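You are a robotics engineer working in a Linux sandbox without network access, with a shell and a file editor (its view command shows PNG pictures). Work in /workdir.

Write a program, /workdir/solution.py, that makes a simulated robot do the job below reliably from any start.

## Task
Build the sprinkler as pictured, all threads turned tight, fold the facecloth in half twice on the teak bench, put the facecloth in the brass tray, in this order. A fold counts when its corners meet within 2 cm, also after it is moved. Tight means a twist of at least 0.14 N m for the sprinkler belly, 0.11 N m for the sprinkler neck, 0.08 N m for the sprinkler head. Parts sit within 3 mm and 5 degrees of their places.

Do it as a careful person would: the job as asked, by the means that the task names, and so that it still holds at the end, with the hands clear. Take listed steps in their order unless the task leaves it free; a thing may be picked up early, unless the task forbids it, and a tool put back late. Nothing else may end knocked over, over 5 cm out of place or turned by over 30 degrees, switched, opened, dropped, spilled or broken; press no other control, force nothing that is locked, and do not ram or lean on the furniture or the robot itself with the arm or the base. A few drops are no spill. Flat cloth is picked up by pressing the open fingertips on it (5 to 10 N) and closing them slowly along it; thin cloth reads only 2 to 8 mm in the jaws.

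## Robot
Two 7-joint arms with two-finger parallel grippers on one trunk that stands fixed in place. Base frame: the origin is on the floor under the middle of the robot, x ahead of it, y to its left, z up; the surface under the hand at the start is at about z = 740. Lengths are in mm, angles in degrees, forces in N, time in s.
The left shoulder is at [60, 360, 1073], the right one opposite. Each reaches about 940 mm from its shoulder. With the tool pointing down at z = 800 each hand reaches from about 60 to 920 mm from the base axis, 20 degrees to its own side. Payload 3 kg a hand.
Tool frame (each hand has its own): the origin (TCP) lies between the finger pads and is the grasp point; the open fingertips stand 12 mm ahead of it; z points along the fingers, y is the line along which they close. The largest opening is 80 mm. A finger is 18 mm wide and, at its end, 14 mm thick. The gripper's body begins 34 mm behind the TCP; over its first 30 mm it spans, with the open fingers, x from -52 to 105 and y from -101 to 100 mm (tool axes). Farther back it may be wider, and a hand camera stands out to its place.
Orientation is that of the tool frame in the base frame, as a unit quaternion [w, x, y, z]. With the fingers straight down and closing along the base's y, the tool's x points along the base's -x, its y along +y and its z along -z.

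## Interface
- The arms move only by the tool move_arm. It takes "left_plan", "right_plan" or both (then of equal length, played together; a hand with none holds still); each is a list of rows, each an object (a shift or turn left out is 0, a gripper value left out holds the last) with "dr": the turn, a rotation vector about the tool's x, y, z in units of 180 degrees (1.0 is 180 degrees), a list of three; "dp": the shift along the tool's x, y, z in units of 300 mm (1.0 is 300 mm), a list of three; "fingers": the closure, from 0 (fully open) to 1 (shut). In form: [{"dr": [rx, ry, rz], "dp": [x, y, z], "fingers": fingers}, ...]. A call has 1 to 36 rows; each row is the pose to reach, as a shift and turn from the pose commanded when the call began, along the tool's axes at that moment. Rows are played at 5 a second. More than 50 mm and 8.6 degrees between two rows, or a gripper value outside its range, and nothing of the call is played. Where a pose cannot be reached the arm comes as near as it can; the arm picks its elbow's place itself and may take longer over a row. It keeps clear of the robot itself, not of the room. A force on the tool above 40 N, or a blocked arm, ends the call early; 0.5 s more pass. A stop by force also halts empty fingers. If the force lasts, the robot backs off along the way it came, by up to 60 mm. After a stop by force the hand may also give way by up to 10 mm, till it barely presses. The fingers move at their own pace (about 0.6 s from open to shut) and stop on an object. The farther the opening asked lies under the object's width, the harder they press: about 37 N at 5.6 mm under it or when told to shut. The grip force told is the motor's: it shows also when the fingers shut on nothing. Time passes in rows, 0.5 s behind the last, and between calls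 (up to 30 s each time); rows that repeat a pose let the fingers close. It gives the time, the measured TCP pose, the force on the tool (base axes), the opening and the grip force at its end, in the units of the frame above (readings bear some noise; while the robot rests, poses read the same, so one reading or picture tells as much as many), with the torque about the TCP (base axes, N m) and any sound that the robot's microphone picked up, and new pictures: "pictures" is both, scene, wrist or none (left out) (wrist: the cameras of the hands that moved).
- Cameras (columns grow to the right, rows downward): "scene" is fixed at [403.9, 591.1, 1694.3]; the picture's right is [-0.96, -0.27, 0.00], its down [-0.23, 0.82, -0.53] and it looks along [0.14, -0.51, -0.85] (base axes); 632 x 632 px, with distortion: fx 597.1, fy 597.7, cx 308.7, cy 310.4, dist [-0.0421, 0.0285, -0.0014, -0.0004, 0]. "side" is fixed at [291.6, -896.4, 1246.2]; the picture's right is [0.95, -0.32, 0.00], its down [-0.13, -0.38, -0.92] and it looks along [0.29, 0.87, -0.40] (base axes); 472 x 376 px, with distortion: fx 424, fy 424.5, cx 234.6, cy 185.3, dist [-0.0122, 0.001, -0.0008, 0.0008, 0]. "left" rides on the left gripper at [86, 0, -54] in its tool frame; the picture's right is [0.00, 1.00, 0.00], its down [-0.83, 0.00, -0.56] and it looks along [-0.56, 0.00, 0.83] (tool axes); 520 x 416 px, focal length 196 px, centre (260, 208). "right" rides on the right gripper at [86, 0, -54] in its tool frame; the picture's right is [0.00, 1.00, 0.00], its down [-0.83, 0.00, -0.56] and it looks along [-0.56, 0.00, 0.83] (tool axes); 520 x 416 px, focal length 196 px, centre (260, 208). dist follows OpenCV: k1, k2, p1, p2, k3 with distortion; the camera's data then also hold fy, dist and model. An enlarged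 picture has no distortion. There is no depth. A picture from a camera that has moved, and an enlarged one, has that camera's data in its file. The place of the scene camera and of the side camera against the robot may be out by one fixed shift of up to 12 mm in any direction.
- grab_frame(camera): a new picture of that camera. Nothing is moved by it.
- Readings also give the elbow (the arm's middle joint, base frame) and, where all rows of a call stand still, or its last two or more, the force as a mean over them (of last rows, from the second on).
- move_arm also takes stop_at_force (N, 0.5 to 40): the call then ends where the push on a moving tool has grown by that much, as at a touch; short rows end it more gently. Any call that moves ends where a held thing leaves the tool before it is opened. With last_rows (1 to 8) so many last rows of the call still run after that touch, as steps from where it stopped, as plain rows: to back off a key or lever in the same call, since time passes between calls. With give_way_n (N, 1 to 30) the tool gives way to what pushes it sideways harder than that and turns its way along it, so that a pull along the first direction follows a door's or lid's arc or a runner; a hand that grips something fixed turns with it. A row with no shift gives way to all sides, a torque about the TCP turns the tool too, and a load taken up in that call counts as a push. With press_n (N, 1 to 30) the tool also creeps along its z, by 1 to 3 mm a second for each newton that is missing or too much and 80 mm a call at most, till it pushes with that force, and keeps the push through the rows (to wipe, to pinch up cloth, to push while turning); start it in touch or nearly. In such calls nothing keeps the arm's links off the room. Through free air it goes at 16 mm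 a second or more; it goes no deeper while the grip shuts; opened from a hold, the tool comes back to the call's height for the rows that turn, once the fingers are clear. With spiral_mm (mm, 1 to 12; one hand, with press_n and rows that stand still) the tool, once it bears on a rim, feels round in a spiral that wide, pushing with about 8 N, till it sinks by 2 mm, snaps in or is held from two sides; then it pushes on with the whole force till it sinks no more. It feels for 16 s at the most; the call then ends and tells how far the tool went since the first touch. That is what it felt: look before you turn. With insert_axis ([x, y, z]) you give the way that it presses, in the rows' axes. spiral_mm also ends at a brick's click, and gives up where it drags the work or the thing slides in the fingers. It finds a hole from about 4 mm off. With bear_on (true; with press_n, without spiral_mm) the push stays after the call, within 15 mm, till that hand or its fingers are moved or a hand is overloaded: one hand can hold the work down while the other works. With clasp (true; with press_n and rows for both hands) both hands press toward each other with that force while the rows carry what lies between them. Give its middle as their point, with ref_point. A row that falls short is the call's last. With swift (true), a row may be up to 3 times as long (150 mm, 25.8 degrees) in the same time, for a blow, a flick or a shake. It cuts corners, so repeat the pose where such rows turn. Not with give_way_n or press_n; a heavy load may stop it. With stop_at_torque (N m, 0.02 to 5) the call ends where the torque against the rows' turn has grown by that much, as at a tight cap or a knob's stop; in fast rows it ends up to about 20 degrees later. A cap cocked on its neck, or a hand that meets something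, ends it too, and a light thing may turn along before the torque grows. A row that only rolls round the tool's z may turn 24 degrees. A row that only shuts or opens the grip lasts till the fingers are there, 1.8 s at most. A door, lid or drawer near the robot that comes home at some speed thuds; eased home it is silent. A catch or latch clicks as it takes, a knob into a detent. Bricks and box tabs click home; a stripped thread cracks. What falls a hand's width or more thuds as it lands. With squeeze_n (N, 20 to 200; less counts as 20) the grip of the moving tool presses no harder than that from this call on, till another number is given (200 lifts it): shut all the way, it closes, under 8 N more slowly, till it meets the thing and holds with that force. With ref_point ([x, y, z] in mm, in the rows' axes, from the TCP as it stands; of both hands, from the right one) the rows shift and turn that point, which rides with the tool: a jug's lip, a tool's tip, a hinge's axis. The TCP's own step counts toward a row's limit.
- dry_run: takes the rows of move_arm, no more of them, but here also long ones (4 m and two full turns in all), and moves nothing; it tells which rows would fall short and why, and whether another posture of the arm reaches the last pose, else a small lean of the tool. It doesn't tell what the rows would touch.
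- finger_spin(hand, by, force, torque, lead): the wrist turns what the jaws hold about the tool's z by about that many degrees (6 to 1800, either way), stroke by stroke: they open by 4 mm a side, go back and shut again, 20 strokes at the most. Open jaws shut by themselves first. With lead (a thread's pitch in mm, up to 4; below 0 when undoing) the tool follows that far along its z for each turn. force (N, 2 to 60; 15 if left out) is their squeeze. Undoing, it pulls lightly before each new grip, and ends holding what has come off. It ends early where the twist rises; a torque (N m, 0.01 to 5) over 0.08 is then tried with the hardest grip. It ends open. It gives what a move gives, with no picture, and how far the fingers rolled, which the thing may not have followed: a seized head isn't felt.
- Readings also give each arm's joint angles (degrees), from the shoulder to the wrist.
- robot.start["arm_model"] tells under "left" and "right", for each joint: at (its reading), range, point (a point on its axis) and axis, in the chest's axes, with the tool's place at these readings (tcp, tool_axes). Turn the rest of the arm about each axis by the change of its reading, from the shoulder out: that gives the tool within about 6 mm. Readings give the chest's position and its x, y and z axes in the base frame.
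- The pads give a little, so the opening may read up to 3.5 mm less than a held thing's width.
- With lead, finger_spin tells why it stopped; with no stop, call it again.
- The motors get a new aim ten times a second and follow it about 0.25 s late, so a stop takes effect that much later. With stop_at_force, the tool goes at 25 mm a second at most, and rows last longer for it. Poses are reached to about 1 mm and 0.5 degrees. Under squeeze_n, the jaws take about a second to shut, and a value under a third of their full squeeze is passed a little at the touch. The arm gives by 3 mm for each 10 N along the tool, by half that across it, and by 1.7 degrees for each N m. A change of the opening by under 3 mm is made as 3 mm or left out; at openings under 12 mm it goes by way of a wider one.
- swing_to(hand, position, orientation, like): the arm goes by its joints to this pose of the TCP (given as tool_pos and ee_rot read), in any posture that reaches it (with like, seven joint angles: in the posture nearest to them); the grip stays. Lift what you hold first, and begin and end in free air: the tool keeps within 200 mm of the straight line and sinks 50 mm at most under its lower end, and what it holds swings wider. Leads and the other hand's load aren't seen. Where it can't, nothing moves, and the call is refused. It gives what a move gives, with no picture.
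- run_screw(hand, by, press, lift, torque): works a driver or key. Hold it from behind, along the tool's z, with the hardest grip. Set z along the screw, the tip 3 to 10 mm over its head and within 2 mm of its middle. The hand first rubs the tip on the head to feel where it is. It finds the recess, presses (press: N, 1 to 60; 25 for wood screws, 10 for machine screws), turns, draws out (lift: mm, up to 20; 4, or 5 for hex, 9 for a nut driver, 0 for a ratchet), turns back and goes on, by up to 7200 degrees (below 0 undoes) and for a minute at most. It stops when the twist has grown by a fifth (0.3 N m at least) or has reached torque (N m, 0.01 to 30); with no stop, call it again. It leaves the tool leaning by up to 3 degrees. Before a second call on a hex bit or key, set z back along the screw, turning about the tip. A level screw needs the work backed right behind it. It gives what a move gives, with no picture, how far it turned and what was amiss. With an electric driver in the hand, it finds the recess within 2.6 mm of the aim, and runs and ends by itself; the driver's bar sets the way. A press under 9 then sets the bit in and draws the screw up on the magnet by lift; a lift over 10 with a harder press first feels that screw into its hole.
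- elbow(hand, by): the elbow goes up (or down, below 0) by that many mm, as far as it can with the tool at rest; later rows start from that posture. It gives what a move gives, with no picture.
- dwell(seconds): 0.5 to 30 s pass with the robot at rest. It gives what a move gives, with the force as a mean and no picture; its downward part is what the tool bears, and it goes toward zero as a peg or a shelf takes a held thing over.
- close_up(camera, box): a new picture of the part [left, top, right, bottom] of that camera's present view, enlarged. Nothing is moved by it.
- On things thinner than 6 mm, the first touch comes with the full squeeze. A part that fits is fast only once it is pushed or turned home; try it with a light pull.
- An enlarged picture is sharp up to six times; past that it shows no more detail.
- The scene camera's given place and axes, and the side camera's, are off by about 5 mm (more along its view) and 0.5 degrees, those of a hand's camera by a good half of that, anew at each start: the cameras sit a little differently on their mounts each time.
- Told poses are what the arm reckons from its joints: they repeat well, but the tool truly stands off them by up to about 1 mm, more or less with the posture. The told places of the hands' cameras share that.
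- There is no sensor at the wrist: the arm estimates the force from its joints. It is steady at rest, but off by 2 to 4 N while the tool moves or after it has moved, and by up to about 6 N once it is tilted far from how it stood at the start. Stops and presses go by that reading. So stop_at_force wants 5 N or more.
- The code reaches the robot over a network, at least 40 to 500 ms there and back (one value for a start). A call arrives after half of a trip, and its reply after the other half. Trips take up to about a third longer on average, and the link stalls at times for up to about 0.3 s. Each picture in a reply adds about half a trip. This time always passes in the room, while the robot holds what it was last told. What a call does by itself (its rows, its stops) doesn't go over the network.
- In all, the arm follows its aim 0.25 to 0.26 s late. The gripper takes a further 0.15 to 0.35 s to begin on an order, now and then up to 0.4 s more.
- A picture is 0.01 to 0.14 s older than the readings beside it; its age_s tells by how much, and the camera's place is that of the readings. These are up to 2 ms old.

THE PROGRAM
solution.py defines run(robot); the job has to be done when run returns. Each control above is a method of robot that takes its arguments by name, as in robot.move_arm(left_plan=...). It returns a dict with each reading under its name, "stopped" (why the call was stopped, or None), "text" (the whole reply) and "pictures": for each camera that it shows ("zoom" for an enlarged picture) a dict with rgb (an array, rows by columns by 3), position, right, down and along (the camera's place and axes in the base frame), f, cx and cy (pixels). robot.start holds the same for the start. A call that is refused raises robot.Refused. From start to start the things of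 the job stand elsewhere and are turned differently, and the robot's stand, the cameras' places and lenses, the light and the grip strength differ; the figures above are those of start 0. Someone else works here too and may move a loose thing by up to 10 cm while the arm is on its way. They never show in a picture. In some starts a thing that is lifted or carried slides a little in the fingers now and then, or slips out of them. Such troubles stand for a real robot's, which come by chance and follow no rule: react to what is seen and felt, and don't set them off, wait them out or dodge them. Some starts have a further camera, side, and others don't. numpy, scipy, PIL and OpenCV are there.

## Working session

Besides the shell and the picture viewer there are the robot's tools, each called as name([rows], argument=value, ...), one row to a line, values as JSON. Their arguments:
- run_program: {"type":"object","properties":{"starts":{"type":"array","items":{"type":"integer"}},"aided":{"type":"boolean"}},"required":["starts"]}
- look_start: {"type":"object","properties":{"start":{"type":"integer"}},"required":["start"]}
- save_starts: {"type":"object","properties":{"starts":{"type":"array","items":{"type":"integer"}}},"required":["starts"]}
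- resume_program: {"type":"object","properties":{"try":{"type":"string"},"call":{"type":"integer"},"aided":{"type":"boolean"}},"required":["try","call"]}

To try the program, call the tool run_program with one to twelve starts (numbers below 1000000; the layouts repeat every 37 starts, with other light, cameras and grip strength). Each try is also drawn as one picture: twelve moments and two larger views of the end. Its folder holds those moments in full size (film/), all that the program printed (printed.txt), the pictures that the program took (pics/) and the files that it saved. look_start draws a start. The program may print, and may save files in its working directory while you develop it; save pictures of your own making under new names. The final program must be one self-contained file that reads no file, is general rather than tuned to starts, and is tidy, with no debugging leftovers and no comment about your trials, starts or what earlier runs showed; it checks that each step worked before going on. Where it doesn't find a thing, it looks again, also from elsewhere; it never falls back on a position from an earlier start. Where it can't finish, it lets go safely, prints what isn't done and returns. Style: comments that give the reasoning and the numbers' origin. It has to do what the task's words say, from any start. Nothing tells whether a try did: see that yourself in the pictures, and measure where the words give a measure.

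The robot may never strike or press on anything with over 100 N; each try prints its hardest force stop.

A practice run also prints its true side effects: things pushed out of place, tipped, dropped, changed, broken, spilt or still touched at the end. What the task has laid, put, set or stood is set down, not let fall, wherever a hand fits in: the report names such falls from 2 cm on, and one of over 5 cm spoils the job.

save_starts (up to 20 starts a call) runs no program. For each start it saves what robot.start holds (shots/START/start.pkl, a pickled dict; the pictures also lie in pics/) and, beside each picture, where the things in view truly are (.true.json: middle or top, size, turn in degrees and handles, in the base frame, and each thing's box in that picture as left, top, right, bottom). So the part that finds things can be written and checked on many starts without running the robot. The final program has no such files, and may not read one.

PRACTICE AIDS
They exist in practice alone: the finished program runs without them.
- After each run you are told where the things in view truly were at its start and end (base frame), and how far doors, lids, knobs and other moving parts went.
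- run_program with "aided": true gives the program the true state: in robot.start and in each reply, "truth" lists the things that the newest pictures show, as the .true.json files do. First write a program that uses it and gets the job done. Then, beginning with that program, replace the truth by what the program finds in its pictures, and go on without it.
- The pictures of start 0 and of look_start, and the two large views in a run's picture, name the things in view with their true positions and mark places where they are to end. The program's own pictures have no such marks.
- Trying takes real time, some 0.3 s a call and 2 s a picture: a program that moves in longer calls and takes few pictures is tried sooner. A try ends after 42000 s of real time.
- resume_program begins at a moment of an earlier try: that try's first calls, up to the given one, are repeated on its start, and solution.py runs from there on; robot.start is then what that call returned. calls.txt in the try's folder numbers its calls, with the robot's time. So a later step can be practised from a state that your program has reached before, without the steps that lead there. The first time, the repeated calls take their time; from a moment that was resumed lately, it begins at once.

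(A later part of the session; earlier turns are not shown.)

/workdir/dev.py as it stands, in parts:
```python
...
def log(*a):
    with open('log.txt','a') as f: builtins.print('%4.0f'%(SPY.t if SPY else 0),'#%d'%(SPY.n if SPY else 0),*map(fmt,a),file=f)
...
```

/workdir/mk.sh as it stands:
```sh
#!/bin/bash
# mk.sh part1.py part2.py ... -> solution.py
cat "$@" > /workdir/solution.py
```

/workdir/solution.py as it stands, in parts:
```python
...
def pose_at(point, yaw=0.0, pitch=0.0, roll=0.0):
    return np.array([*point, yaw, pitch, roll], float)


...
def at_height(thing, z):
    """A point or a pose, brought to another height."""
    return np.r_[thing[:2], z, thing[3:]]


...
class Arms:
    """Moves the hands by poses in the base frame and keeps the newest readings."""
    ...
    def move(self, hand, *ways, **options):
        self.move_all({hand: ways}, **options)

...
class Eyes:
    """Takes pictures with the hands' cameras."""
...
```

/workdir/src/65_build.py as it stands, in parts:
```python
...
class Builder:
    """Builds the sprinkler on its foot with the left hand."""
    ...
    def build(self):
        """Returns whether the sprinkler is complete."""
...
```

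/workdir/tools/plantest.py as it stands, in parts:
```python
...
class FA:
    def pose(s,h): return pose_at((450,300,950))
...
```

```bash
cd /workdir && cat src/65_build.py dev.py e4.py tools/env.py tools/survtest.py tools/plantest.py
```

```text
# ---------------------------------------------------------------- building the sprinkler
STROKE = WOUND_UP - UNWOUND - 5
# The foot is loose on the board. A light push keeps it still while a thread runs in; under the
# firm one it bears about 0.25 N m before it slips round, so no thread is ever overloaded.
LIGHT_PUSH, FIRM_PUSH = 7, 21


class Builder:
    """Builds the sprinkler on its foot with the left hand."""

    def __init__(self, arms, eyes):
        self.arms, self.eyes = arms, eyes
        self.scout = Scout(arms, eyes)
        self.built = 0  # steps that are done
        self.started = False  # whether the next step's part has been let go on its seat
        self.held = None  # the part in the hand, and the hand's pose when it was taken

    @property
    def room(self):
        return self.scout.room

    def build(self):
        """Returns whether the sprinkler is complete."""
        for attempt in range(14):
            try:
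                self.free_the_hand()
                self.scout.survey(self.built + self.started, attempt)
                while self.built < len(STEPS):
                    self.add(STEPS[self.built])
                return True
            except Mishap as mishap:
                print(f'Sprinkler: {mishap}.')
        return False

    def add(self, step):
        name = step.shape.name
        if not self.started:
            part, pose = self.ready(step)
            self.take(part, pose, step.top_grip[1])
            self.insert(step)
        else:
            self.take_from_seat(step)
        if step.thread:
            self.screw(step)
        self.let_go(step.top_grip[1])
        part, rise = self.scout.inspect(self.built)
        if part is None:
            self.started = False
            raise Mishap(f'the {name} is not on its seat')
        if abs(rise) > 2.5 or part.tilt > 4:
            raise Mishap(f'the {name} is not home')
        self.built, self.started = self.built + 1, False

    def ready(self, step):
        """Gets a part to stand upright where it can be taken from above. Returns it and that grip."""
        for _ in range(6):
            part = self.scout.study(step.shape.name)
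            pose = plan_top_grip(self.arms, self.room, part, step) if part.tilt < 6 else None
            if pose is not None:
                return part, pose
            turn, place = plan_turn(self.arms, self.room, part, step)
            log('  turn', turn, place)
            self.take(part, turn.pick, turn.width)
            self.set_down(place, turn.width)
        raise Mishap(f'the {step.shape.name} would not stand up')

    def take(self, part, pose, width):
        """Grips a part, if it is still where it was seen."""
        arms, name = self.arms, part.shape.name
        depth = ((pose[:3] - part.surface()) @ axes_of(pose)[:, 2]).max()
        hover = backed(pose, max(depth + 25, 45))
        travel(arms, self.room, 'left', shifted(hover, UP * 30), WIDE_OPEN)
        view = self.eyes.closer('left', part.envelope(8))
        again = align([view], part, (1, 1, 0.5, 1), windows=(1.5, 1, 0.7))
        log('  check', name, again.centre - part.centre, edge_support([view], again))
        if edge_support([view], again) < 0.3 or norm(again.centre - part.centre) > 2.5:
            raise Mishap(f'the {name} has moved')
        arms.grip(['left'], width + JAW_PLAY)
        if arms.feel('left', hover, pose) and norm((arms.pose('left') - pose)[:3]) > 2.5:
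            raise Mishap(f'the hand touched something on its way to the {name}')
        arms.grip(['left'], 0)
        self.held = (part, arms.pose('left'))
        log('  took', name, arms.width('left'), (arms.pose('left') - pose))
        self.check_hold(width)

    def check_hold(self, width):
        # A thin part gripped at a flange or a step may go over onto the narrower piece.
        if not width - 7 < self.arms.width('left') < width + 5:
            name, self.held = self.held[0].shape.name, None if self.arms.width('left') < 4 else self.held
            raise Mishap(f'the {name} is not properly in the hand')

    def load(self):
        part, pose = self.held
        return part.carried(pose, self.arms.pose('left'))

    def set_down(self, place, width):
        travel(self.arms, self.room, 'left', shifted(place, UP * 20), load=self.load())
        self.check_hold(width)
        self.arms.feel('left', shifted(place, -UP * 3))
        log('  set down', self.arms.pose('left') - place, self.arms.width('left'))
        self.arms.move('left', shifted(self.arms.pose('left'), UP * 1.0))
        part = self.load()
        self.room.parts[part.shape.name] = part
        self.let_go(width)

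    def let_go(self, width):
        """Opens the jaws just enough, and draws them back off the part."""
        self.arms.grip(['left'], width + JAW_PLAY)
        self.held = None
        pose = self.arms.pose('left')
        self.arms.move('left', backed(pose, 15), backed(pose, 55), stride=15)

    def free_the_hand(self):
        """After a mishap: sets down what is still held, and rises."""
        arms = self.arms
        if self.held and not self.started and arms.width('left') > 4:
            pose, width = arms.pose('left'), arms.width('left')
            place = next(set_downs(self.room, self.load(), pose, width, pose[4]), None)
            if place is None:
                raise Mishap('there was no room to set the part down')
            self.set_down(place, width)
        elif arms.pose('left')[2] < 1040:
            arms.ease('left')
            self.let_go(min(arms.width('left'), WIDE_OPEN - JAW_PLAY))

    def insert(self, step):
        """Carries the held part over the stack and lowers it onto its seat."""
        arms, room, name = self.arms, self.room, step.shape.name
        height, width = step.top_grip
        stack = room.parts['foot']
        over = stack.at(stack.shape.height + height + 22)
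        views = []
        for yaw in arm_heading('left', over) + np.array([WOUND_UP - 180, WOUND_UP]):
            travel(arms, room, 'left', pose_at(over, yaw), load=self.load()) if not views else \
                arms.move('left', pose_at(over, yaw))
            views.append(self.eyes.closer('left', stack.envelope(10)))
        self.check_hold(width)
        stack = room.parts['foot'] = self.scout.locate_stack(views)
        view = self.eyes.closer('left', self.load().envelope(8))
        held = align([view], self.load(), (0.5, 0.5, 3, 2), windows=(4, 3, 2, 1.5, 1, 0.7))
        offset = held.at(0) - arms.pose('left')[:3]
        log('  in hand', offset + UP * height, held.tilt, edge_support([view], held))
        if held.tilt > 4 or norm(offset[:2]) > 3:
            raise Mishap(f'the {name} has slipped askew in the hand')
        rise = step.thread.pitch * step.thread.turns if step.thread else 0.0
        seat = pose_at(stack.at(step.seat + rise) - offset * [0, 0, 1], yaw)
        arms.settle('left', at_height(seat, over[2] - 12))
        arms.feel('left', shifted(seat, -UP * 4), stride=2)
        short = arms.pose('left')[2] - seat[2]
        log('  inserted', name, arms.pose('left') - seat, arms.reply['left_contact_force'])
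        if short > 2.5:
            arms.move('left', pose_at(over, yaw))
            raise Mishap(f'the {name} did not go in')
        arms.ease('left')
        self.started = True
        del room.parts[name]
        room.parts['foot'] = Part(STACKS[self.built + 1], stack.at(STACKS[self.built + 1].height / 2))

    def take_from_seat(self, step):
        """Grips a part again that was left on its seat, and presses it down."""
        part, _ = self.scout.inspect(self.built)
        if part is None:
            self.started = False
            raise Mishap(f'the {step.shape.name} is not on its seat')
        height, width = step.top_grip
        self.take(part, pose_at(part.at(height), arm_heading('left', part.centre) + WOUND_UP), width)

    def twist(self, push):
        """Turns on in short steps and returns the mean torque, whose error changes with each move."""
        readings = []
        for _ in range(6):
            self.arms.roll('left', 15, press_n=push)
            readings.append(self.arms.reply['left_ft_torque'][2])
        log('    twist', readings, self.arms.pose('left')[2])
        return np.mean(readings)

    def screw(self, step):
        """Turns the held part in, stroke by stroke, till it bears the twist that the task asks for."""
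        arms, thread, width = self.arms, step.thread, step.top_grip[1]
        start = arms.pose('left')
        arms.roll('left', STROKE - 90, press_n=LIGHT_PUSH)
        idle = self.twist(LIGHT_PUSH) if self.held else None
        for stroke in range(1, 12):
            turns = min(stroke * STROKE / 360, thread.turns)
            arms.ease('left')
            arms.grip(['left'], width + 10)
            arms.roll('left', arms.pose('left')[3] - start[3])
            arms.move('left', shifted(start, -UP * turns * thread.pitch))
            arms.grip(['left'], 0)
            self.check_hold(width)
            if turns < thread.turns:
                arms.roll('left', STROKE, press_n=LIGHT_PUSH)
                log('    stroke', arms.pose('left') - start, arms.width('left'), arms.reply['left_ft_torque'][2])
                continue
            arms.roll('left', STROKE - 180, press_n=LIGHT_PUSH)
            arms.roll('left', 90, press_n=FIRM_PUSH)
            twist = self.twist(FIRM_PUSH) - idle
            log('    tight', twist, arms.pose('left') - start)
            if twist > thread.twist + 0.02:
                arms.ease('left')
                return
        raise Mishap(f'the {step.shape.name} did not come tight')


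# ---- dev hooks
import builtins, pickle, time
SPY=None
def fmt(a):
    if isinstance(a,Part):
        t=SPY.truth.get(a.shape.name) if SPY else None
        e=' err%s/%d'%(fmt(a.at(SH0[a.shape.name].height/2)-t['centre']),t['tilt']) if t else ''
        return '%s%s t%.0f az%.0f%s'%(a.shape.name,fmt(a.centre.round()),a.tilt,bearing(a.axis),e)
    if isinstance(a,(np.ndarray,list,tuple)): return '['+' '.join(fmt(x) for x in a)+']'
    if isinstance(a,(float,np.floating)): return ('%.2f'%a if abs(a)<1 else '%.1f'%a).rstrip('0').rstrip('.')
    return str(a)
SH0={s.name:s for s in (FOOT,BELLY,THIMBLE,NECK,COLLAR,HEAD)}
def log(*a):
    with open('log.txt','a') as f: builtins.print('%4.0f'%(SPY.t if SPY else 0),'#%d'%(SPY.n if SPY else 0),*map(fmt,a),file=f)
def print(*a):
    log('PRINT',*a); builtins.print(*a)
def extra(r):
    std=('time_s','left_','right_','chest','left joints','right joints','stops so far','head pan')
    return [l[:200] for l in r['text'].split('\n') if not l.startswith(std)]
class Spy:
    def __init__(s,robot):
        global SPY; SPY=s
        s.robot=robot; s.start=robot.start; s.Refused=robot.Refused; s.truth={}; s.shots=[]; s.tag=''; s.t=0; s.n=0; s.w=80; s.note(robot.start)
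    def note(s,r):
        s.t=r.get('time_s') or s.t; s.w={h:r.get(h+'_grip_width') for h in HANDS} if r.get('left_grip_width') is not None else s.w
        for t in r.get('truth') or []: s.truth[t['name'].split()[-1] if t['name']!='towel tray' else 'towel']=t
    def __getattr__(s,name):
        f=getattr(s.robot,name)
        def call(**kw):
            r=f(**kw); s.note(r); s.n+=1
            if name in('grab_frame','close_up'):
                for p in r['pictures'].values():
                    s.shots.append((s.n,{k:v for k,v in p.items() if k!='rgb'},dict(s.truth),s.w.get(kw['camera'],80)))
            elif name!='dry_run':
                e=[x for x in extra(r) if 'changed by as much' not in x and x.strip()]
                if e: log('   !',e)
            return r
        return call
    def dump(s): pickle.dump(s.shots,open('shots.pkl','wb'))
def guarded(f):
    def run(robot):
        R=Spy(robot)
        try: f(R)
        except Exception:
            import traceback; log(traceback.format_exc())
        finally: R.dump()
    return run
@guarded
def run(R):
    A=Arms(R); E=Eyes(A)
    p=A.pose('right'); A.move('right',at_height(p,max(p[2],1060)),pose_at([450,-450,1060]))
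    B=Builder(A,E)
    B.scout.survey(0,0)
    for s in STEPS:
        try: B.scout.study(s.shape.name)
        except Mishap as e: log('MISHAP',e)
    pickle.dump({n:(p.centre,p.axis) for n,p in B.room.parts.items()},open('parts.pkl','wb'))
import glob
for _f in sorted(glob.glob('/workdir/src/*.py')): exec(compile(open(_f).read(),_f,'exec'))
import pickle, json, sys, time
sys.path.insert(0,'/workdir/tools')
from montage import montage
SH={s.name:s for s in (FOOT,BELLY,THIMBLE,NECK,COLLAR,HEAD)}
def shots(run,mount=None):
    out=[]
    for rec in pickle.load(open(f'/workdir/runs/{run}/shots.pkl','rb')):
        tag,p,png,T=rec[:4]
        p=dict(p,rgb=cv2.imdecode(png,1)); out.append((tag,p,T,rec[4] if len(rec)>4 else 80))
    return out
def filepic(n):
    p=json.load(open(n+'.json')); p['rgb']=cv2.imread(n+'.png')[:,:,::-1].copy(); return p
def overlay(view,parts,S=1,crop=None,col=(255,0,255)):
    im=cv2.resize(view.rgb[:,:,::-1],None,fx=S,fy=S,interpolation=cv2.INTER_CUBIC)
    fr=cv2.resize(view.free,None,fx=S,fy=S,interpolation=cv2.INTER_NEAREST); im[fr==0]=im[fr==0]*0.6+np.array([80,0,0])
    for p in parts:
        for q in (view.project(p.edges(view.place)[0])+0.5)*S-0.5:
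            if np.abs(q).max()<1e4: cv2.circle(im,tuple((q*4).round().astype(int).tolist()),4 if S>1 else 2,col,-1,cv2.LINE_AA,2)
    if crop:
        c=((view.project(parts[0].centre)+0.5)*S); r=parts[0].shape.reach*1.25*view.scale(parts[0].centre)*S
        M=np.array([[1,0,r-c[0]],[0,1,r-c[1]]])*crop/(2*r); im=cv2.warpAffine(im,M,(crop,crop),flags=cv2.INTER_AREA)
    return im
import os
exec(open('/workdir/dev.py').read().split("def log(")[0])
def log(*a): print(*map(fmt,a))
class _S: truth={}
SPY=_S()
def pics(run):
    d=glob.glob(f'/workdir/runs/{run}*')[0] if not run.startswith('/') else run; out={}
    fs=sorted([f for f in glob.glob(d+'/pics/*.png') if not os.path.basename(f).startswith('000_')],key=lambda f:int(os.path.basename(f).split('_')[0]))
    for f,(n,p,T,w) in zip(fs,pickle.load(open(d+'/shots.pkl','rb'))): out[n]=(dict(p,rgb=cv2.imread(f)[:,:,::-1].copy()),T,w)
    return out
def mosaic(P,ns,m):
    ps=[P[n][0] for n in ns]; rgb=np.vstack([np.hstack([ps[0]['rgb'],ps[1]['rgb']]),np.hstack([ps[2]['rgb'],ps[3]['rgb']])])
    return View({**ps[0],'rgb':rgb},m,80)
def mount_of(run):
    import re
    l=[x for x in open(glob.glob(f'/workdir/runs/{run}*')[0]+'/log.txt') if 'mount' in x][-1]
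    a,b=re.findall(r'\[([^\]]*)\]',l)[:2]; f=lambda s:[float(x) if x not in('-','') else 0 for x in s.split(' ')]
    return np.r_[f(a),np.radians(f(b))]

def survey_views(run,k=0):
    P=pics(run); N=list(P); m=mount_of(run); i=[j for j,n in enumerate(N) if P[n][0]['f']<200][k]
    SPY.truth=P[N[i+12]][1]
    return [View(P[N[i]][0],m,80)]+[mosaic(P,N[i+1+4*j:i+5+4*j],m) for j in range(3)]
exec(open('/workdir/tools/env.py').read())
ims=[]
for st in sys.argv[1:]:
    run=os.path.basename(st); V=survey_views(run); t0=time.time()
    sc=Scout(None,None); b=Layout(V[:1]).board; area=Oblong(b.centre-[20,0,0],0,(420,420))
    out=[]; log=lambda *a: out.append(a)
    sc.find_parts(V,area,[[FOOT],[BELLY],[NECK],[THIMBLE,COLLAR,HEAD]])
    print(run,'f',[round(v.f) for v in V[1:]],round(time.time()-t0),'s',' '.join('%s:%.2f'%(p.shape.name[:2],s) for _,p,s in out))
    for _,p,s in out:
        t=SPY.truth[p.shape.name]
        if norm(p.centre-t['centre'])>2.5 or abs(p.tilt-t['tilt'])>7: print('    BAD',fmt(p),fmt(s))
    pickle.dump({n:(p.centre,p.axis) for n,p in sc.room.parts.items()},open('/workdir/v/parts_%d.pkl'%(int(run.split('start')[1])%37),'wb'))
exec(open('/workdir/tools/env.py').read())
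import truth
np.set_printoptions(precision=1,suppress=True,linewidth=200)
print(STACKS[5].section+[STACKS[5].height/2,0]) if 0 else print([len(s.section) for s in STACKS],[s.height for s in STACKS],STACKS[2].section[-8:]+[STACKS[2].height/2,0])
class FA:
    def pose(s,h): return pose_at((450,300,950))
    def reaches(s,*a): return True
def room_of(T):
    L=Layout.__new__(Layout); b=T['sprinkler board']; t=T['brass tray']; l=T['sprinkler leaflet']; B=T['teak bench']['top']
    L.board=Oblong(b['centre'],b['yaw']+90,BOARD_SIZE); L.tray=Oblong(t['centre'],t['yaw']+90,TRAY_SIZE)
    L.leaflet=Oblong(np.array(l['centre'])-83*heading(l['yaw']+90),l['yaw']+90,(30,420)); L.front=B[0]-399; L.wall=B[1]+650
    return Room(L)
NM={'foot':'sprinkler foot','belly':'sprinkler belly','thimble':'sieve thimble','neck':'sprinkler neck','collar':'petal collar','head':'sprinkler head'}
rng=np.random.default_rng(int(sys.argv[1]))
for st in range(37):
    T=truth.load(st)
    if any(v not in T for v in NM.values()) or 'sprinkler leaflet' not in T: print(st,'incomplete'); continue
    R=room_of(T)
    for n,k in NM.items():
        t=T[k]; c=np.array(t['centre']); az=t['yaw'] if n=='neck' else rng.uniform(0,360)
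        if n=='collar' and t['tilt']>5:
            loc=R.layout.board.local(c); i=np.argmax(np.abs(loc)-R.layout.board.half); az=bearing(R.layout.board.axes[i]*np.sign(loc[i]))
        R.parts[n]=Part(SH[n],c,np.sin(np.radians(t['tilt']))*heading(az)+np.cos(np.radians(t['tilt']))*UP)
    out=[]; t0=time.time()
    for k,step in enumerate(STEPS):
        n=step.shape.name; s=f'{n}{R.parts[n].tilt:.0f}'
        for it in range(4):
            p=R.parts[n]
            if p.tilt<5 and plan_top_grip(FA(),R,p,step) is not None: break
            if len(sys.argv)>2:
                pts=R.obstacles(n); TT=turns(p,step); ok=[t for t in TT if R.lets_in('left',t.pick,t.width+14,pts,1.5)]
                if not ok or (p.tilt<5 or it>1): print('    ',st,n,round(p.tilt),p.centre,'offboard %.0f'%R.layout.board.outside(p.centre),'shoulder %.0f'%norm((p.centre-SHOULDER['left'])[:2]),'turns',len(TT),'ok',len(ok),[(o.shape.name,round(norm((o.centre-p.centre)[:2])),round(o.centre[2]+o.shape.centre_height(o.axis))) for o in R.others(n) if norm((o.centre-p.centre)[:2])<150])
            try: tn,pl=plan_turn(FA(),R,p,step)
            except Mishap: s+=' FAIL'; break
            q=p.carried(tn.pick,pl); s+=f'>({tn.pick[4]:.0f},{tn.pitch:.0f}){q.tilt:.0f}'
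            rest=min(step.shape.rests,key=lambda r:abs(r-q.tilt)); ax=np.sin(np.radians(rest))*heading(bearing(q.axis))+np.cos(np.radians(rest))*UP
            R.parts[n]=Part(step.shape,at_height(q.centre,R.layout.floor(q.centre)+step.shape.centre_height(ax)),ax)
        else: s+=' LOOP'
        if s[len(n):]!='0': out.append(s)
        del R.parts[n]; R.parts['foot']=Part(STACKS[k+1],R.parts['foot'].at(STACKS[k+1].height/2))
    if len(sys.argv)<3: print(st,' '.join(out),round(time.time()-t0))
```

```bash
cd /workdir && cat > e5.py <<'EOF'
@guarded
def run(R):
    A=Arms(R); E=Eyes(A)
    p=A.pose('right'); A.move('right',at_height(p,max(p[2],1060)),pose_at([450,-450,1060]))
    B=Builder(A,E)
    log('RESULT',B.build())
EOF
sed -i 's/for attempt in range(14):/for attempt in range(4):/' src/65_build.py
./mk.sh src/*.py dev.py e5.py && python3 -c "import ast;ast.parse(open('solution.py').read())" && python3 tools/plantest.py 1 | head -40
```

```text
[15, 24, 26, 36, 42, 46] [np.float64(38.0), np.float64(102.0), np.float64(112.0), np.float64(200.0), np.float64(200.0), np.float64(218.0)] [[ 86.6  10.5]
 [101.6   9.5]
 [102.    9.9]
 [104.    9.9]
 [104.    8.2]
 [105.3   6.9]
 [112.    6.6]
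 [112.    0. ]]
0 belly99>(0,0)99>(52,-39)8 1
1 belly99>(44,-40)15 thimble76 FAIL neck96>(0,0)96>(-28,66)0 1
2 incomplete
3 belly99>(52,-39)8 neck96>(44,-52)0 collar27>(-20,7)0 1
4 belly99>(-36,63)0 neck96>(20,20)96>(-32,62)0 head134>(-24,25)85>(-32,54)8 3
5 belly99>(-16,68)15 neck96>(-32,64)0 head0>(-12,-12)0 2
6 belly102>(-32,62)8 neck96>(-12,69)15 collar25>(4,29)0 1
7 belly99>(-36,63)0 neck96>(0,0)96>(-24,70)0 1
8 belly99>(44,-40)15 thimble180>(-12,-12)180>(0,0)180>(0,0)180>(0,0)180 LOOP neck96>(48,-48)0 head180>(56,-32)92>(-20,59)15 6
9 belly99 FAIL neck96>(0,0)96>(-28,66)0 collar32>(24,-8)0 head2 2
10 belly99>(-24,67)8 neck96>(0,0)96>(-24,70)0 1
11 belly99>(60,-39)0 thimble76 FAIL neck96>(-32,64)0 collar0>(4,4)0 head94>(44,-35)15 2
12 belly99>(36,-48)15 neck96>(48,48)96>(-32,62)0 collar23>(-24,-1)0 2
13 thimble76 FAIL neck96>(-32,64)0 head0>(-4,-4)0 2
14 belly99>(60,-39)0 thimble76>(-8,53)15 neck96>(-32,64)0 1
15 belly99>(-28,63)8 thimble0>(-8,-8)0 neck96>(0,0)96>(-24,70)0 collar0>(8,8)0 head75 FAIL 3
16 belly99>(-24,67)8 neck91>(0,0)91>(-24,70)0 head180>(56,-32)92>(-20,59)15 4
17 belly99>(-36,63)0 thimble0>(12,12)0 neck96>(0,0)96>(-24,70)0 head0>(8,8)0 4
18 incomplete
19 belly99>(52,-39)8 neck96>(48,-40)8 1
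20 neck96>(0,0)96>(-24,70)0 collar0>(4,4)0 2
21 belly99>(-36,63)0 neck94>(12,12)94>(-32,62)0 collar0>(-4,-4)0 3
22 belly99>(-36,63)0 neck96>(48,-48)0 1
23 belly99>(52,-39)8 thimble76 FAIL neck96>(0,0)96>(-24,70)0 head180>(56,-32)92>(48,-31)15 4
24 belly99>(-16,68)15 neck96>(-32,64)0 1
25 thimble0>(-8,-8)0 neck96>(40,-41)15 1
26 belly99>(52,-39)8 neck96>(-32,64)0 collar45>(16,53)8 head0>(4,4)0 3
27 head0>(-4,-4)0 2
28 belly99>(56,-43)0 neck96>(-32,64)0 head180>(-24,56)100>(-24,55)15 4
29 neck96>(0,0)96>(-24,70)0 collar33>(-4,29)0 1
30 belly99>(-24,67)8 thimble0>(4,4)0 neck96>(-28,60)8 collar0>(8,8)0 2
31 belly99>(-16,68)15 1
```

run_program(starts=[27,7,3,4,14,26], aided=true)

```text
start 27: the program ran to its end; ended at 279 s after 173 calls; force stops 0; side effects: none; picture: runs/023_start27/film.png
truly, at the start (base frame, mm): sprinkler foot middle [474.0, 288.0, 769.0], turned 44.0 degrees; sieve thimble middle [413.0, 395.0, 762.0], turned -58.0 degrees; petal collar middle [382.0, 302.0, 755.0], turned 128.0 degrees; sprinkler belly middle [586.0, 361.0, 786.0], turned -88.0 degrees; sprinkler neck middle [490.0, 371.0, 804.0], turned -88.0 degrees; sprinkler head middle [347.0, 400.0, 763.0], turned -22.0 degrees; facecloth middle [591.0, -355.0, 761.0], its own corners [[550.0, -270.0, 774.0], [631.0, -246.0, 743.0], [623.0, -301.0, 766.0], [483.0, -403.0, 748.0]], 27% lying open; teak bench top [683.0, 178.0, 740.0], turned -90.0 degrees; towel tray top [448.0, 56.0, 744.0], turned -89.0 degrees; sprinkler board middle [487.0, 303.0, 745.0], turned -88.0 degrees; sprinkler leaflet middle [821.0, 241.0, 873.0], turned -94.0 degrees; brass tray middle [448.0, 56.0, 749.0], turned -89.0 degrees
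truly, at the end (base frame, mm): sprinkler foot middle [475.0, 290.0, 769.0], turned -122.0 degrees; sieve thimble middle [413.0, 395.0, 762.0], turned -58.0 degrees; petal collar middle [382.0, 302.0, 755.0], turned 128.0 degrees; sprinkler belly middle [475.0, 290.0, 816.0], turned 145.0 degrees; sprinkler neck middle [491.0, 371.0, 804.0], turned -88.0 degrees; sprinkler head middle [347.0, 401.0, 763.0], turned -22.0 degrees; facecloth middle [591.0, -355.0, 761.0], its own corners [[550.0, -270.0, 774.0], [631.0, -246.0, 743.0], [623.0, -301.0, 766.0], [483.0, -403.0, 748.0]], 27% lying open; teak bench top [683.0, 178.0, 740.0], turned -90.0 degrees; towel tray top [448.0, 56.0, 744.0], turned -89.0 degrees; sprinkler board middle [487.0, 303.0, 745.0], turned -88.0 degrees; sprinkler leaflet middle [821.0, 241.0, 873.0], turned -94.0 degrees
Sprinkler: the thimble was not seen.
Sprinkler: the thimble was not seen.
Sprinkler: the thimble was not seen.
Sprinkler: the thimble was not seen.

start 7: the program ran to its end; ended at 264 s after 198 calls; force stops 0; side effects: none; picture: runs/023_start7/film.png
truly, at the start (base frame, mm): sprinkler foot middle [630.0, 219.0, 769.0], turned -180.0 degrees; sieve thimble middle [385.0, 373.0, 762.0], turned 128.0 degrees; petal collar middle [467.0, 228.0, 755.0], turned -49.0 degrees; sprinkler belly middle [616.0, 307.0, 776.0], turned -50.0 degrees; sprinkler neck middle [540.0, 267.0, 761.0], turned -30.0 degrees; sprinkler head middle [459.0, 294.0, 763.0], turned 160.0 degrees; facecloth middle [685.0, -406.0, 760.0], its own corners [[686.0, -300.0, 769.0], [771.0, -332.0, 743.0], [745.0, -379.0, 750.0], [567.0, -401.0, 746.0]], 28% lying open; teak bench top [733.0, 128.0, 740.0], turned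 -90.0 degrees; towel tray top [499.0, 25.0, 744.0], turned -86.0 degrees; sprinkler board middle [532.0, 278.0, 745.0], turned -87.0 degrees; brass tray middle [499.0, 25.0, 749.0], turned -86.0 degrees; sprinkler leaflet middle [868.0, 131.0, 873.0], turned -101.0 degrees
truly, at the end (base frame, mm): sprinkler foot middle [636.0, 219.0, 769.0], turned -88.0 degrees; sieve thimble middle [386.0, 373.0, 762.0], turned 128.0 degrees; petal collar middle [467.0, 228.0, 755.0], turned -49.0 degrees; sprinkler belly middle [636.0, 219.0, 816.0], turned 23.0 degrees; sprinkler neck middle [540.0, 267.0, 761.0], turned -30.0 degrees; sprinkler head middle [459.0, 294.0, 763.0], turned 160.0 degrees; facecloth middle [685.0, -406.0, 760.0], its own corners [[686.0, -300.0, 769.0], [771.0, -332.0, 743.0], [745.0, -379.0, 750.0], [567.0, -401.0, 746.0]], 28% lying open; teak bench top [733.0, 128.0, 740.0], turned -90.0 degrees; towel tray top [499.0, 25.0, 744.0], turned -86.0 degrees; sprinkler board middle [533.0, 278.0, 745.0], turned -87.0 degrees
Sprinkler: the thimble was not seen.
Sprinkler: the thimble was not seen.
Sprinkler: the thimble was not seen.
Sprinkler: the thimble was not seen.

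start 3: the program ran to its end; ended at 377 s after 243 calls; force stops 0; side effects: none; picture: runs/023_start3/film.png
truly, at the start (base frame, mm): sprinkler foot middle [574.0, 222.0, 769.0], turned 83.0 degrees; sieve thimble middle [436.0, 353.0, 762.0], turned -24.0 degrees; petal collar middle [395.0, 175.0, 751.0], turned -55.0 degrees; sprinkler belly middle [660.0, 301.0, 776.0], turned -102.0 degrees; sprinkler neck middle [514.0, 320.0, 761.0], turned -154.0 degrees; sprinkler head middle [405.0, 266.0, 763.0], turned -143.0 degrees; facecloth middle [720.0, -393.0, 761.0], its own corners [[650.0, -307.0, 765.0], [737.0, -280.0, 743.0], [749.0, -327.0, 748.0], [624.0, -464.0, 745.0]], 27% lying open; teak bench top [733.0, 128.0, 740.0], turned -90.0 degrees; towel tray top [544.0, -35.0, 744.0], turned -72.0 degrees; sprinkler board middle [550.0, 270.0, 745.0], turned -89.0 degrees; brass tray middle [544.0, -35.0, 749.0], turned -72.0 degrees; sprinkler leaflet middle [862.0, 198.0, 873.0], turned -86.0 degrees
truly, at the end (base frame, mm): sprinkler foot middle [576.0, 222.0, 769.0], turned -95.0 degrees; sieve thimble middle [437.0, 353.0, 762.0], turned -24.0 degrees; petal collar middle [395.0, 175.0, 751.0], turned -54.0 degrees; sprinkler belly middle [576.0, 222.0, 816.0], turned -69.0 degrees; sprinkler neck middle [514.0, 320.0, 761.0], turned -154.0 degrees; sprinkler head middle [405.0, 267.0, 763.0], turned -143.0 degrees; facecloth middle [720.0, -393.0, 761.0], its own corners [[650.0, -307.0, 765.0], [737.0, -280.0, 743.0], [749.0, -327.0, 748.0], [624.0, -464.0, 745.0]], 27% lying open; teak bench top [733.0, 128.0, 740.0], turned -90.0 degrees; towel tray top [544.0, -35.0, 744.0], turned -72.0 degrees; sprinkler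 board middle [550.0, 270.0, 745.0], turned -89.0 degrees; sprinkler leaflet middle [862.0, 198.0, 873.0], turned -86.0 degrees
Sprinkler: stopped in row 2 (left hand): the held thing left the tool; the commanded pose is now the measured one.
Sprinkler: the thimble was not seen.
Sprinkler: the thimble was not seen.
Sprinkler: the thimble was not seen.

start 4: the program ran to its end; ended at 437 s after 292 calls; force stops 0; side effects: sprinkler sieve is still touched; picture: runs/023_start4/film.png
truly, at the start (base frame, mm): sprinkler foot middle [492.0, 117.0, 769.0], turned -73.0 degrees; sieve thimble middle [352.0, 147.0, 752.0], turned -178.0 degrees; petal collar middle [316.0, 86.0, 745.0], turned -83.0 degrees; sprinkler belly middle [499.0, 199.0, 776.0], turned -107.0 degrees; sprinkler neck middle [566.0, 136.0, 761.0], turned 146.0 degrees; sprinkler head middle [383.0, 317.0, 755.0], turned 179.0 degrees; facecloth middle [583.0, -523.0, 760.0], its own corners [[561.0, -424.0, 773.0], [649.0, -425.0, 743.0], [645.0, -484.0, 747.0], [464.0, -555.0, 746.0]], 29% lying open; teak bench top [683.0, 28.0, 740.0], turned -90.0 degrees; towel tray top [462.0, -83.0, 744.0], turned -91.0 degrees; sprinkler board middle [509.0, 153.0, 745.0], turned -89.0 degrees; brass tray middle [462.0, -83.0, 749.0], turned -91.0 degrees; sprinkler leaflet middle [817.0, 83.0, 873.0], turned -84.0 degrees
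truly, at the end (base frame, mm): sprinkler foot middle [499.0, 116.0, 769.0], turned 66.0 degrees; sieve thimble middle [500.0, 115.0, 884.0], turned 119.0 degrees; petal collar middle [316.0, 86.0, 745.0], turned -83.0 degrees; sprinkler belly middle [499.0, 116.0, 816.0], turned -50.0 degrees; sprinkler neck middle [566.0, 136.0, 761.0], turned 146.0 degrees; sprinkler head middle [383.0, 317.0, 755.0], turned 179.0 degrees; facecloth middle [583.0, -523.0, 760.0], its own corners [[561.0, -424.0, 773.0], [649.0, -425.0, 743.0], [645.0, -484.0, 747.0], [464.0, -555.0, 746.0]], 29% lying open; teak bench top [683.0, 28.0, 740.0], turned -90.0 degrees; towel tray top [462.0, -83.0, 744.0], turned -91.0 degrees; sprinkler board middle [509.0, 153.0, 745.0], turned -89.0 degrees; brass tray middle [462.0, -83.0, 749.0], turned -91.0 degrees; sprinkler leaflet middle [817.0, 83.0, 873.0], turned -84.0 degrees
Sprinkler: the belly did not go in.
Sprinkler: the belly was not seen.
Sprinkler: the thimble did not go in.
Sprinkler: the thimble did not go in.

start 14: the program ran to its end; ended at 633 s after 366 calls; force stops 0; side effects: none; picture: runs/023_start14/film.png
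truly, at the start (base frame, mm): sprinkler foot middle [462.0, 251.0, 769.0], turned -90.0 degrees; sieve thimble middle [580.0, 442.0, 749.0], turned 4.0 degrees; petal collar middle [513.0, 415.0, 755.0], turned -90.0 degrees; sprinkler belly middle [563.0, 300.0, 776.0], turned -6.0 degrees; sprinkler neck middle [473.0, 328.0, 761.0], turned 127.0 degrees; sprinkler head middle [369.0, 316.0, 763.0], turned -176.0 degrees; facecloth middle [594.0, -295.0, 760.0], its own corners [[556.0, -202.0, 774.0], [646.0, -187.0, 743.0], [640.0, -252.0, 777.0], [477.0, -335.0, 747.0]], 30% lying open; teak bench top [633.0, 178.0, 740.0], turned -90.0 degrees; towel tray top [456.0, 7.0, 744.0], turned -91.0 degrees; sprinkler leaflet middle [762.0, 120.0, 873.0], turned -90.0 degrees; sprinkler board middle [441.0, 313.0, 745.0], turned -90.0 degrees; brass tray middle [456.0, 7.0, 749.0], turned -91.0 degrees
truly, at the end (base frame, mm): sprinkler foot middle [469.0, 250.0, 769.0], turned -128.0 degrees; sieve thimble middle [469.0, 250.0, 850.0], turned 39.0 degrees; petal collar middle [513.0, 415.0, 755.0], turned -90.0 degrees; sprinkler belly middle [469.0, 250.0, 816.0], turned -110.0 degrees; sprinkler neck middle [469.0, 250.0, 896.0], turned 120.0 degrees; sprinkler head middle [369.0, 316.0, 763.0], turned -176.0 degrees; facecloth middle [594.0, -295.0, 760.0], its own corners [[556.0, -202.0, 774.0], [646.0, -187.0, 743.0], [640.0, -252.0, 777.0], [477.0, -335.0, 747.0]], 30% lying open; teak bench top [633.0, 178.0, 740.0], turned -90.0 degrees; towel tray top [456.0, 7.0, 744.0], turned -91.0 degrees; sprinkler board middle [441.0, 313.0, 745.0], turned -90.0 degrees
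Sprinkler: the neck is not on its seat.
Sprinkler: the neck was not seen.
Sprinkler: the neck was not seen.
Sprinkler: the neck was not seen.

start 26: the program ran to its end; ended at 353 s after 219 calls; force stops 0; side effects: none; picture: runs/023_start26/film.png
truly, at the start (base frame, mm): sprinkler foot middle [468.0, 315.0, 769.0], turned -66.0 degrees; sieve thimble middle [350.0, 293.0, 762.0], turned -140.0 degrees; petal collar middle [287.0, 273.0, 754.0], turned -174.0 degrees; sprinkler belly middle [523.0, 421.0, 776.0], turned 29.0 degrees; sprinkler neck middle [407.0, 420.0, 761.0], turned 130.0 degrees; sprinkler head middle [350.0, 369.0, 763.0], turned 36.0 degrees; facecloth middle [538.0, -324.0, 760.0], its own corners [[498.0, -231.0, 775.0], [592.0, -218.0, 743.0], [579.0, -277.0, 765.0], [425.0, -359.0, 745.0]], 31% lying open; teak bench top [633.0, 228.0, 740.0], turned -90.0 degrees; towel tray top [455.0, 68.0, 744.0], turned -78.0 degrees; sprinkler board middle [426.0, 376.0, 745.0], turned -82.0 degrees; sprinkler leaflet middle [778.0, 191.0, 873.0], turned -83.0 degrees; brass tray middle [455.0, 68.0, 749.0], turned -78.0 degrees
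truly, at the end (base frame, mm): sprinkler foot middle [485.0, 324.0, 769.0], turned 114.0 degrees; sieve thimble middle [351.0, 293.0, 762.0], turned -140.0 degrees; petal collar middle [287.0, 274.0, 753.0], turned -173.0 degrees; sprinkler belly middle [485.0, 324.0, 816.0], turned 118.0 degrees; sprinkler neck middle [408.0, 420.0, 761.0], turned 131.0 degrees; sprinkler head middle [351.0, 370.0, 763.0], turned 36.0 degrees; facecloth middle [538.0, -324.0, 760.0], its own corners [[498.0, -231.0, 775.0], [592.0, -218.0, 743.0], [579.0, -277.0, 765.0], [425.0, -359.0, 745.0]], 31% lying open; teak bench top [633.0, 228.0, 740.0], turned -90.0 degrees; towel tray top [455.0, 68.0, 744.0], turned -78.0 degrees; sprinkler board middle [427.0, 376.0, 745.0], turned -82.0 degrees; sprinkler leaflet middle [778.0, 191.0, 873.0], turned -83.0 degrees; brass tray middle [455.0, 68.0, 749.0], turned -78.0 degrees
Sprinkler: the belly is not on its seat.
Sprinkler: the belly was not where it had been.
Sprinkler: the belly was not seen.
Sprinkler: the belly was not where it had been.
```

```bash
cd /workdir && for s in 14 26; do echo == $s; cut -c1-230 runs/023_start$s/log.txt; done
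```

```text
== 14
  22 #22   found foot[458 248 770] t0 az131 err[-3.6 -3.2 1.1]/0 0.7
  47 #34   mount [0.55 2 1.7] [-0.08 0.2 0.13] foot[461 250 769] t0 az-2 err[-0.78 -0.88 0]/0 0.69
  47 #34   found foot[461 250 769] t0 az-168 err[-0.7 -1.2 0.28]/0 0.7
  47 #34   found belly[564 299 776] t99 az68 err[0.52 -1.2 0.17]/99 0.48
  47 #34   found neck[473 327 762] t96 az127 err[-0.06 -0.66 1]/96 0.58
  47 #34   found head[369 316 763] t0 az139 err[0.26 -0.23 0.34]/0 0.62
  47 #34   found collar[514 414 755] t0 az-123 err[0.63 -1.2 0.17]/0 0.59
  47 #34   found thimble[580 441 749] t74 az93 err[0.31 -0.92 0.46]/76 0.35
  69 #43   study belly[563 299 776] t98 az68 err[-0.08 -0.6 -0.44]/99 0.55 turned 0.3
  69 #44   turn [[561.9 297 779.5 -112.5 -36 0] 57 62.4] [433.1 629.1 772.9 -53.8 62.4 0]
  80 #48   check belly [0.32 0.06 0.04] 0.5
  89 #51   took belly 55.5 [0.47 -0 0.48 -0.23 0.1 -0.11]
  99 #55   set down [0.4 0.66 -0.46 -0.06 0.08 -0.23] 55.5
 120 #67   study belly[431 632 775] t0 az-99 err[0 -0.89 -0.59]/0 0.47 turned 0.25
 125 #72   check belly [-0.02 0.44 0.02] 0.42
 134 #75   took belly 19.2 [0.91 -0.15 -0.31 -0.05 0.46 -0.11]
 148 #80   stack foot[461 250 769] t0 az-39 err[-0.55 -0.74 0.1]/0 [0.15 0.43 -0.18] [0.46 0.44]
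 148 #81   in hand [0.2 1.3 -0.5] 0.39 0.45
 154 #84   inserted belly [-0.05 -0.46 -1.6 -0.33 0.09 0.07] [-1.1 -0.7 -0.2]
 163 #92     twist [0.01 -0.02 0.04 0.11 -0.01 -0.09] 852.2
 177 #98     stroke [0.6 -0.2 -2.4 -240.4 -0.13 -0.18] 19.2 -0.01
 189 #104     stroke [0.8 -0.2 -3.6 -240.3 -0.13 -0.18] 19.2 -0.07
 201 #110     stroke [-0.1 -0.5 -4.2 -240.4 0.1 -0.14] 19.2 0.03
 214 #116     stroke [0.1 0.3 -6.7 -240.5 -0.35 -0.22] 19.6 0.08
 233 #129     twist [0.53 0.43 0.32 0.42 0.46 0.41] 846.1
 233 #129     tight 0.42 [1.7 0 -7.1 -239.8 -0.24 -0.2]
 252 #141   inspect belly[461 249 816] t0 az85 err[0.07 -0.26 0.41]/0 0.56 [-0.37 -1.5 0.31]
 269 #151   study thimble[580 442 749] t76 az92 err[-0.29 -0.39 0.15]/76 0.43 turned 0.26
 269 #152   turn [[579.6 446.3 758.9 91.6 52 0] 19 -23.9] [426.1 638.7 759 -53.8 -23.9 0]
 282 #156   check thimble [-0.39 -0.18 -0.03] 0.41
 291 #159   took thimble 18.5 [0.62 0.16 -0.11 -0.31 -0.24 -0.38]
 301 #163   set down [0.22 -0.21 -0.37 0.05 0.21 -0.04] 18.5
 321 #175   study thimble[431 631 752] t0 az88 err[-0.13 -0.69 0.21]/0 0.53 turned 0.32
 327 #180   check thimble [-0.13 -0.05 -0.01] 0.51
 335 #183   took thimble 12.9 [0.23 0.27 0.09 0.27 0.1 -0.05]
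 350 #188   stack foot[461 249 801] t0 az-72 err[0.03 -0.01 -0.08]/0 [-0.41 -1.3 -0.18] [0.53 0.52]
 350 #189   in hand [-0.24 -0.07 -0.89] 0.4 0.48
 356 #192   inserted thimble [0.17 0.71 -0.51 -0.1 -0.07 0.09] [-0.7 -1.4 1.7]
 375 #204   inspect thimble[461 249 850] t1 az40 err[-0.82 -0.64 0.16]/0 0.56 [0.15 0.37 0.24]
 390 #213   study neck[473 328 761] t96 az127 err[-0.4 -0.49 0.46]/96 0.55 turned 0
 390 #214   turn [[481.2 316.2 769.2 -52.9 -32 0] 18 63.8] [434.7 626.9 779.1 -53.8 63.8 0]
 400 #218   check neck [-0.1 0.17 -0.06] 0.55
 408 #221   took neck 20.7 [-0.35 -0.38 0.58 0.07 0.12 0.03]
 418 #225   set down [-0.31 0.27 -0.29 0.39 -0 0.4] 20.7
 439 #237   study neck[430 632 794] t0 az-98 err[0.26 -1 0.01]/0 0.49 turned 0
 442 #241   check neck [0.2 -0.11 0.02] 0.43
 451 #244   took neck 12.2 [-0.56 0.37 -0.01 -0.25 0.1 -0.05]
 466 #249   stack foot[461 249 806] t0 az66 err[0.01 0.06 0.11]/0 [-0.02 0.06 0.19] [0.47 0.48]
 466 #250   in hand [-0.38 -0.55 -0.1] 0.42 0.47
 472 #252   inserted neck [0.19 0.14 0.09 0.33 0.09 0.07] [-1.7 0.1 0.5]
 481 #260     twist [0.02 0.05 -0.05 0.04 0.06 0.01] 924.7
 494 #266     stroke [0.6 0 -2.8 -240.2 0.01 0.06] 12.2 -0.03
 506 #272     stroke [0.4 -0.3 -4.4 -240.4 0.01 0.06] 12.2 0.04
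 519 #278     stroke [0.1 -0.2 -5.5 -240.4 -0.2 -0.09] 12.2 -0.04
 532 #284     stroke [0.6 -0.7 -6.4 -240.5 -0.07 -0.19] 12.2 0.19
 550 #297     twist [0.11 0.3 0.26 0.28 0.32 0.44] 917.2
 550 #297     tight 0.26 [1.8 -1.2 -9.1 -239.7 0.14 -0.03]
 570 #309   inspect neck[463 248 896] t2 az-168 err[-6.5 -1.9 0.06]/0 0.17 [1.5 -0.91 -0.05]
 570 #309 PRINT Sprinkler: the neck is not on its seat.
 589 #330   found foot[468 250 807] t0 az-160 err[-0.65 -0.43 0.65]/0 0.49
 589 #330   found neck[393 124 753] t94 az-17 err[-76.3 -125.6 -142.7]/0 0.12
 589 #330   found head[370 316 763] t0 az119 err[0.5 -0.13 0.12]/0 0.63
 589 #330   found collar[514 413 756] t0 az-118 err[0.73 -1.5 0.53]/0 0.6
 589 #330 PRINT Sprinkler: the neck was not seen.
 611 #348   found foot[469 249 806] t0 az166 err[-0.19 -0.78 0.12]/0 0.49
 611 #348   found neck[309 57 752] t89 az85 err[-160 -192.8 -143.7]/0 0.17
 611 #348   found head[370 316 764] t0 az122 err[0.93 -0.07 0.54]/0 0.65
 611 #348   found collar[514 413 755] t0 az-82 err[1.4 -1.6 -0.01]/0 0.58
 611 #348 PRINT Sprinkler: the neck was not seen.
 631 #366   found foot[468 249 806] t0 az-100 err[-0.64 -0.63 0.29]/0 0.49
 631 #366   found neck[308 30 752] t90 az86 err[-160.7 -220.2 -144.4]/0 0.15
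 631 #366   found head[369 316 764] t0 az113 err[0.46 0.29 1.2]/0 0.66
 631 #366   found collar[514 413 756] t0 az-74 err[0.69 -2.1 0.55]/0 0.6
 631 #366 PRINT Sprinkler: the neck was not seen.
 631 #366 RESULT False
== 26
  18 #22   found foot[470 315 770] t0 az13 err[2.4 -0.41 0.92]/0 0.72
  42 #34   mount [-0.12 -2 0.22] [-0.02 0.21 0.14] foot[468 316 769] t0 az-103 err[-0.01 0.67 0]/0 0.71
  42 #34   found foot[469 316 769] t0 az-40 err[0.54 1 -0.07]/0 0.73
  42 #34   found belly[523 422 776] t99 az103 err[0.31 0.71 -0.11]/99 0.59
  42 #34   found neck[408 421 761] t96 az131 err[0.78 0.7 -0.17]/96 0.59
  42 #34   found head[351 370 763] t0 az58 err[0.73 0.9 -0.18]/0 0.67
  42 #34   found collar[287 274 753] t43 az-170 err[0.06 0.64 -0.63]/45 0.62
  42 #34   found thimble[351 293 762] t0 az93 err[0.7 -0.03 -0.05]/0 0.53
  63 #43   study belly[523 421 776] t99 az103 err[0.26 0.34 -0.18]/99 0.58 turned 0.34
  63 #44   turn [[524.3 416.5 776.6 -77.5 -36 0] 57 62.6] [429 627 771 -54.1 62.6 0]
  74 #48   check belly [0.15 0.03 -0.09] 0.47
  83 #51   took belly 55.6 [-0.54 0.39 0.43 0.45 -0.02 -0.55]
  91 #55   set down [0 -0.1 0.8 -0.12 -0.03 -0.13] 55.6
 112 #67   study belly[428 628 776] t0 az-110 err[0.07 0.97 -0.3]/0 0.49 turned 0.25
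 118 #72   check belly [-0.1 0.32 0.02] 0.44
 126 #75   took belly 19.1 [-0.03 -0.65 -0.1 -0.11 0.05 0.1]
 139 #80   stack foot[468 316 769] t0 az-159 err[-0.1 0.98 0.22]/0 [-0.64 -0.04 0.29] [0.47 0.45]
 139 #81   in hand [-0.02 1.1 -0.49] 0.45 0.46
 145 #84   inserted belly [0.2 -0.68 -1.3 0.03 -0.08 -0.24] [-0.6 -0.5 1.5]
 155 #92     twist [-0.14 -0.18 -0.13 -0.12 -0.06 -0.15] 852.5
 167 #98     stroke [1.5 -0.3 -1.2 -240.7 0.36 1] 19.1 -0.11
 179 #104     stroke [-1.3 -0.7 -2.9 -240.4 0.06 0.35] 19.1 -0.02
 192 #110     stroke [0.3 0.3 -4.1 -240.6 0.08 0.24] 19.1 0.06
 204 #116     stroke [0.4 -0.7 -6.7 -240.5 0.42 0.33] 19.1 0.09
 222 #129     twist [0.24 0.17 0.15 0.23 0.08 -0.04] 846.7
 222 #129     tight 0.27 [-0.9 1.4 -6.9 -240.5 0.7 0.16]
 224 #130    ! [stopped in row 1 (left hand): the held thing left the tool; the commanded pose is now the measured one]
 241 #141   inspect belly[469 317 816] t2 az160 err[-15.9 -7 0.17]/0 0.11 [1.2 1 -0.05]
 241 #141 PRINT Sprinkler: the belly is not on its seat.
 260 #162   found foot[485 325 769] t0 az-172 err[0.36 1.1 -0.12]/0 0.45
 260 #162   found belly[505 327 781] t131 az-31 err[20.4 3.5 -35]/0 0.25
 260 #162   found neck[409 421 760] t96 az131 err[0.54 0.97 -0.67]/96 0.57
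 260 #162   found head[352 370 763] t0 az95 err[0.52 0.08 -0.25]/0 0.68
 260 #162   found collar[287 274 753] t38 az-171 err[0.13 -0.24 -0.24]/40 0.63
 260 #162   found thimble[351 293 762] t0 az120 err[0.4 0.12 -0.21]/0 0.54
 286 #171   study belly[487 316 780] t94 az-120 err[1.7 -7.8 -35.9]/0 0.13 turned 0.11
 286 #171 PRINT Sprinkler: the belly was not where it had been.
 306 #192   found foot[485 325 770] t0 az-136 err[-0.44 0.99 1.3]/0 0.46
 306 #192   found belly[499 337 788] t0 az169 err[14.1 12.5 -27.8]/0 0.23
 306 #192   found neck[408 421 762] t96 az130 err[-0.07 0.56 0.99]/96 0.59
 306 #192   found head[351 370 764] t0 az60 err[0.28 0.13 1.1]/0 0.66
 306 #192   found collar[287 274 754] t39 az-175 err[0.08 0.07 0.8]/40 0.63
 306 #192   found thimble[351 294 764] t0 az77 err[0.12 0.5 1.6]/0 0.5
 306 #192 PRINT Sprinkler: the belly was not seen.
 328 #210   found foot[486 325 769] t0 az142 err[0.6 0.78 0.03]/0 0.49
 328 #210   found belly[501 324 782] t128 az-34 err[15.6 0.28 -34.4]/0 0.25
 328 #210   found neck[409 421 761] t96 az131 err[0.79 0.62 -0.43]/96 0.58
 328 #210   found head[352 370 763] t0 az100 err[0.71 -0.01 -0.06]/0 0.69
 328 #210   found collar[287 274 753] t39 az-176 err[0.28 -0.23 0]/40 0.62
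 328 #210   found thimble[352 293 762] t0 az85 err[0.59 -0.2 -0.32]/0 0.54
 352 #219   study belly[481 316 780] t92 az-74 err[-3.8 -7.8 -36.4]/0 0.11 turned 0.09
 352 #219 PRINT Sprinkler: the belly was not where it had been.
 352 #219 RESULT False
```

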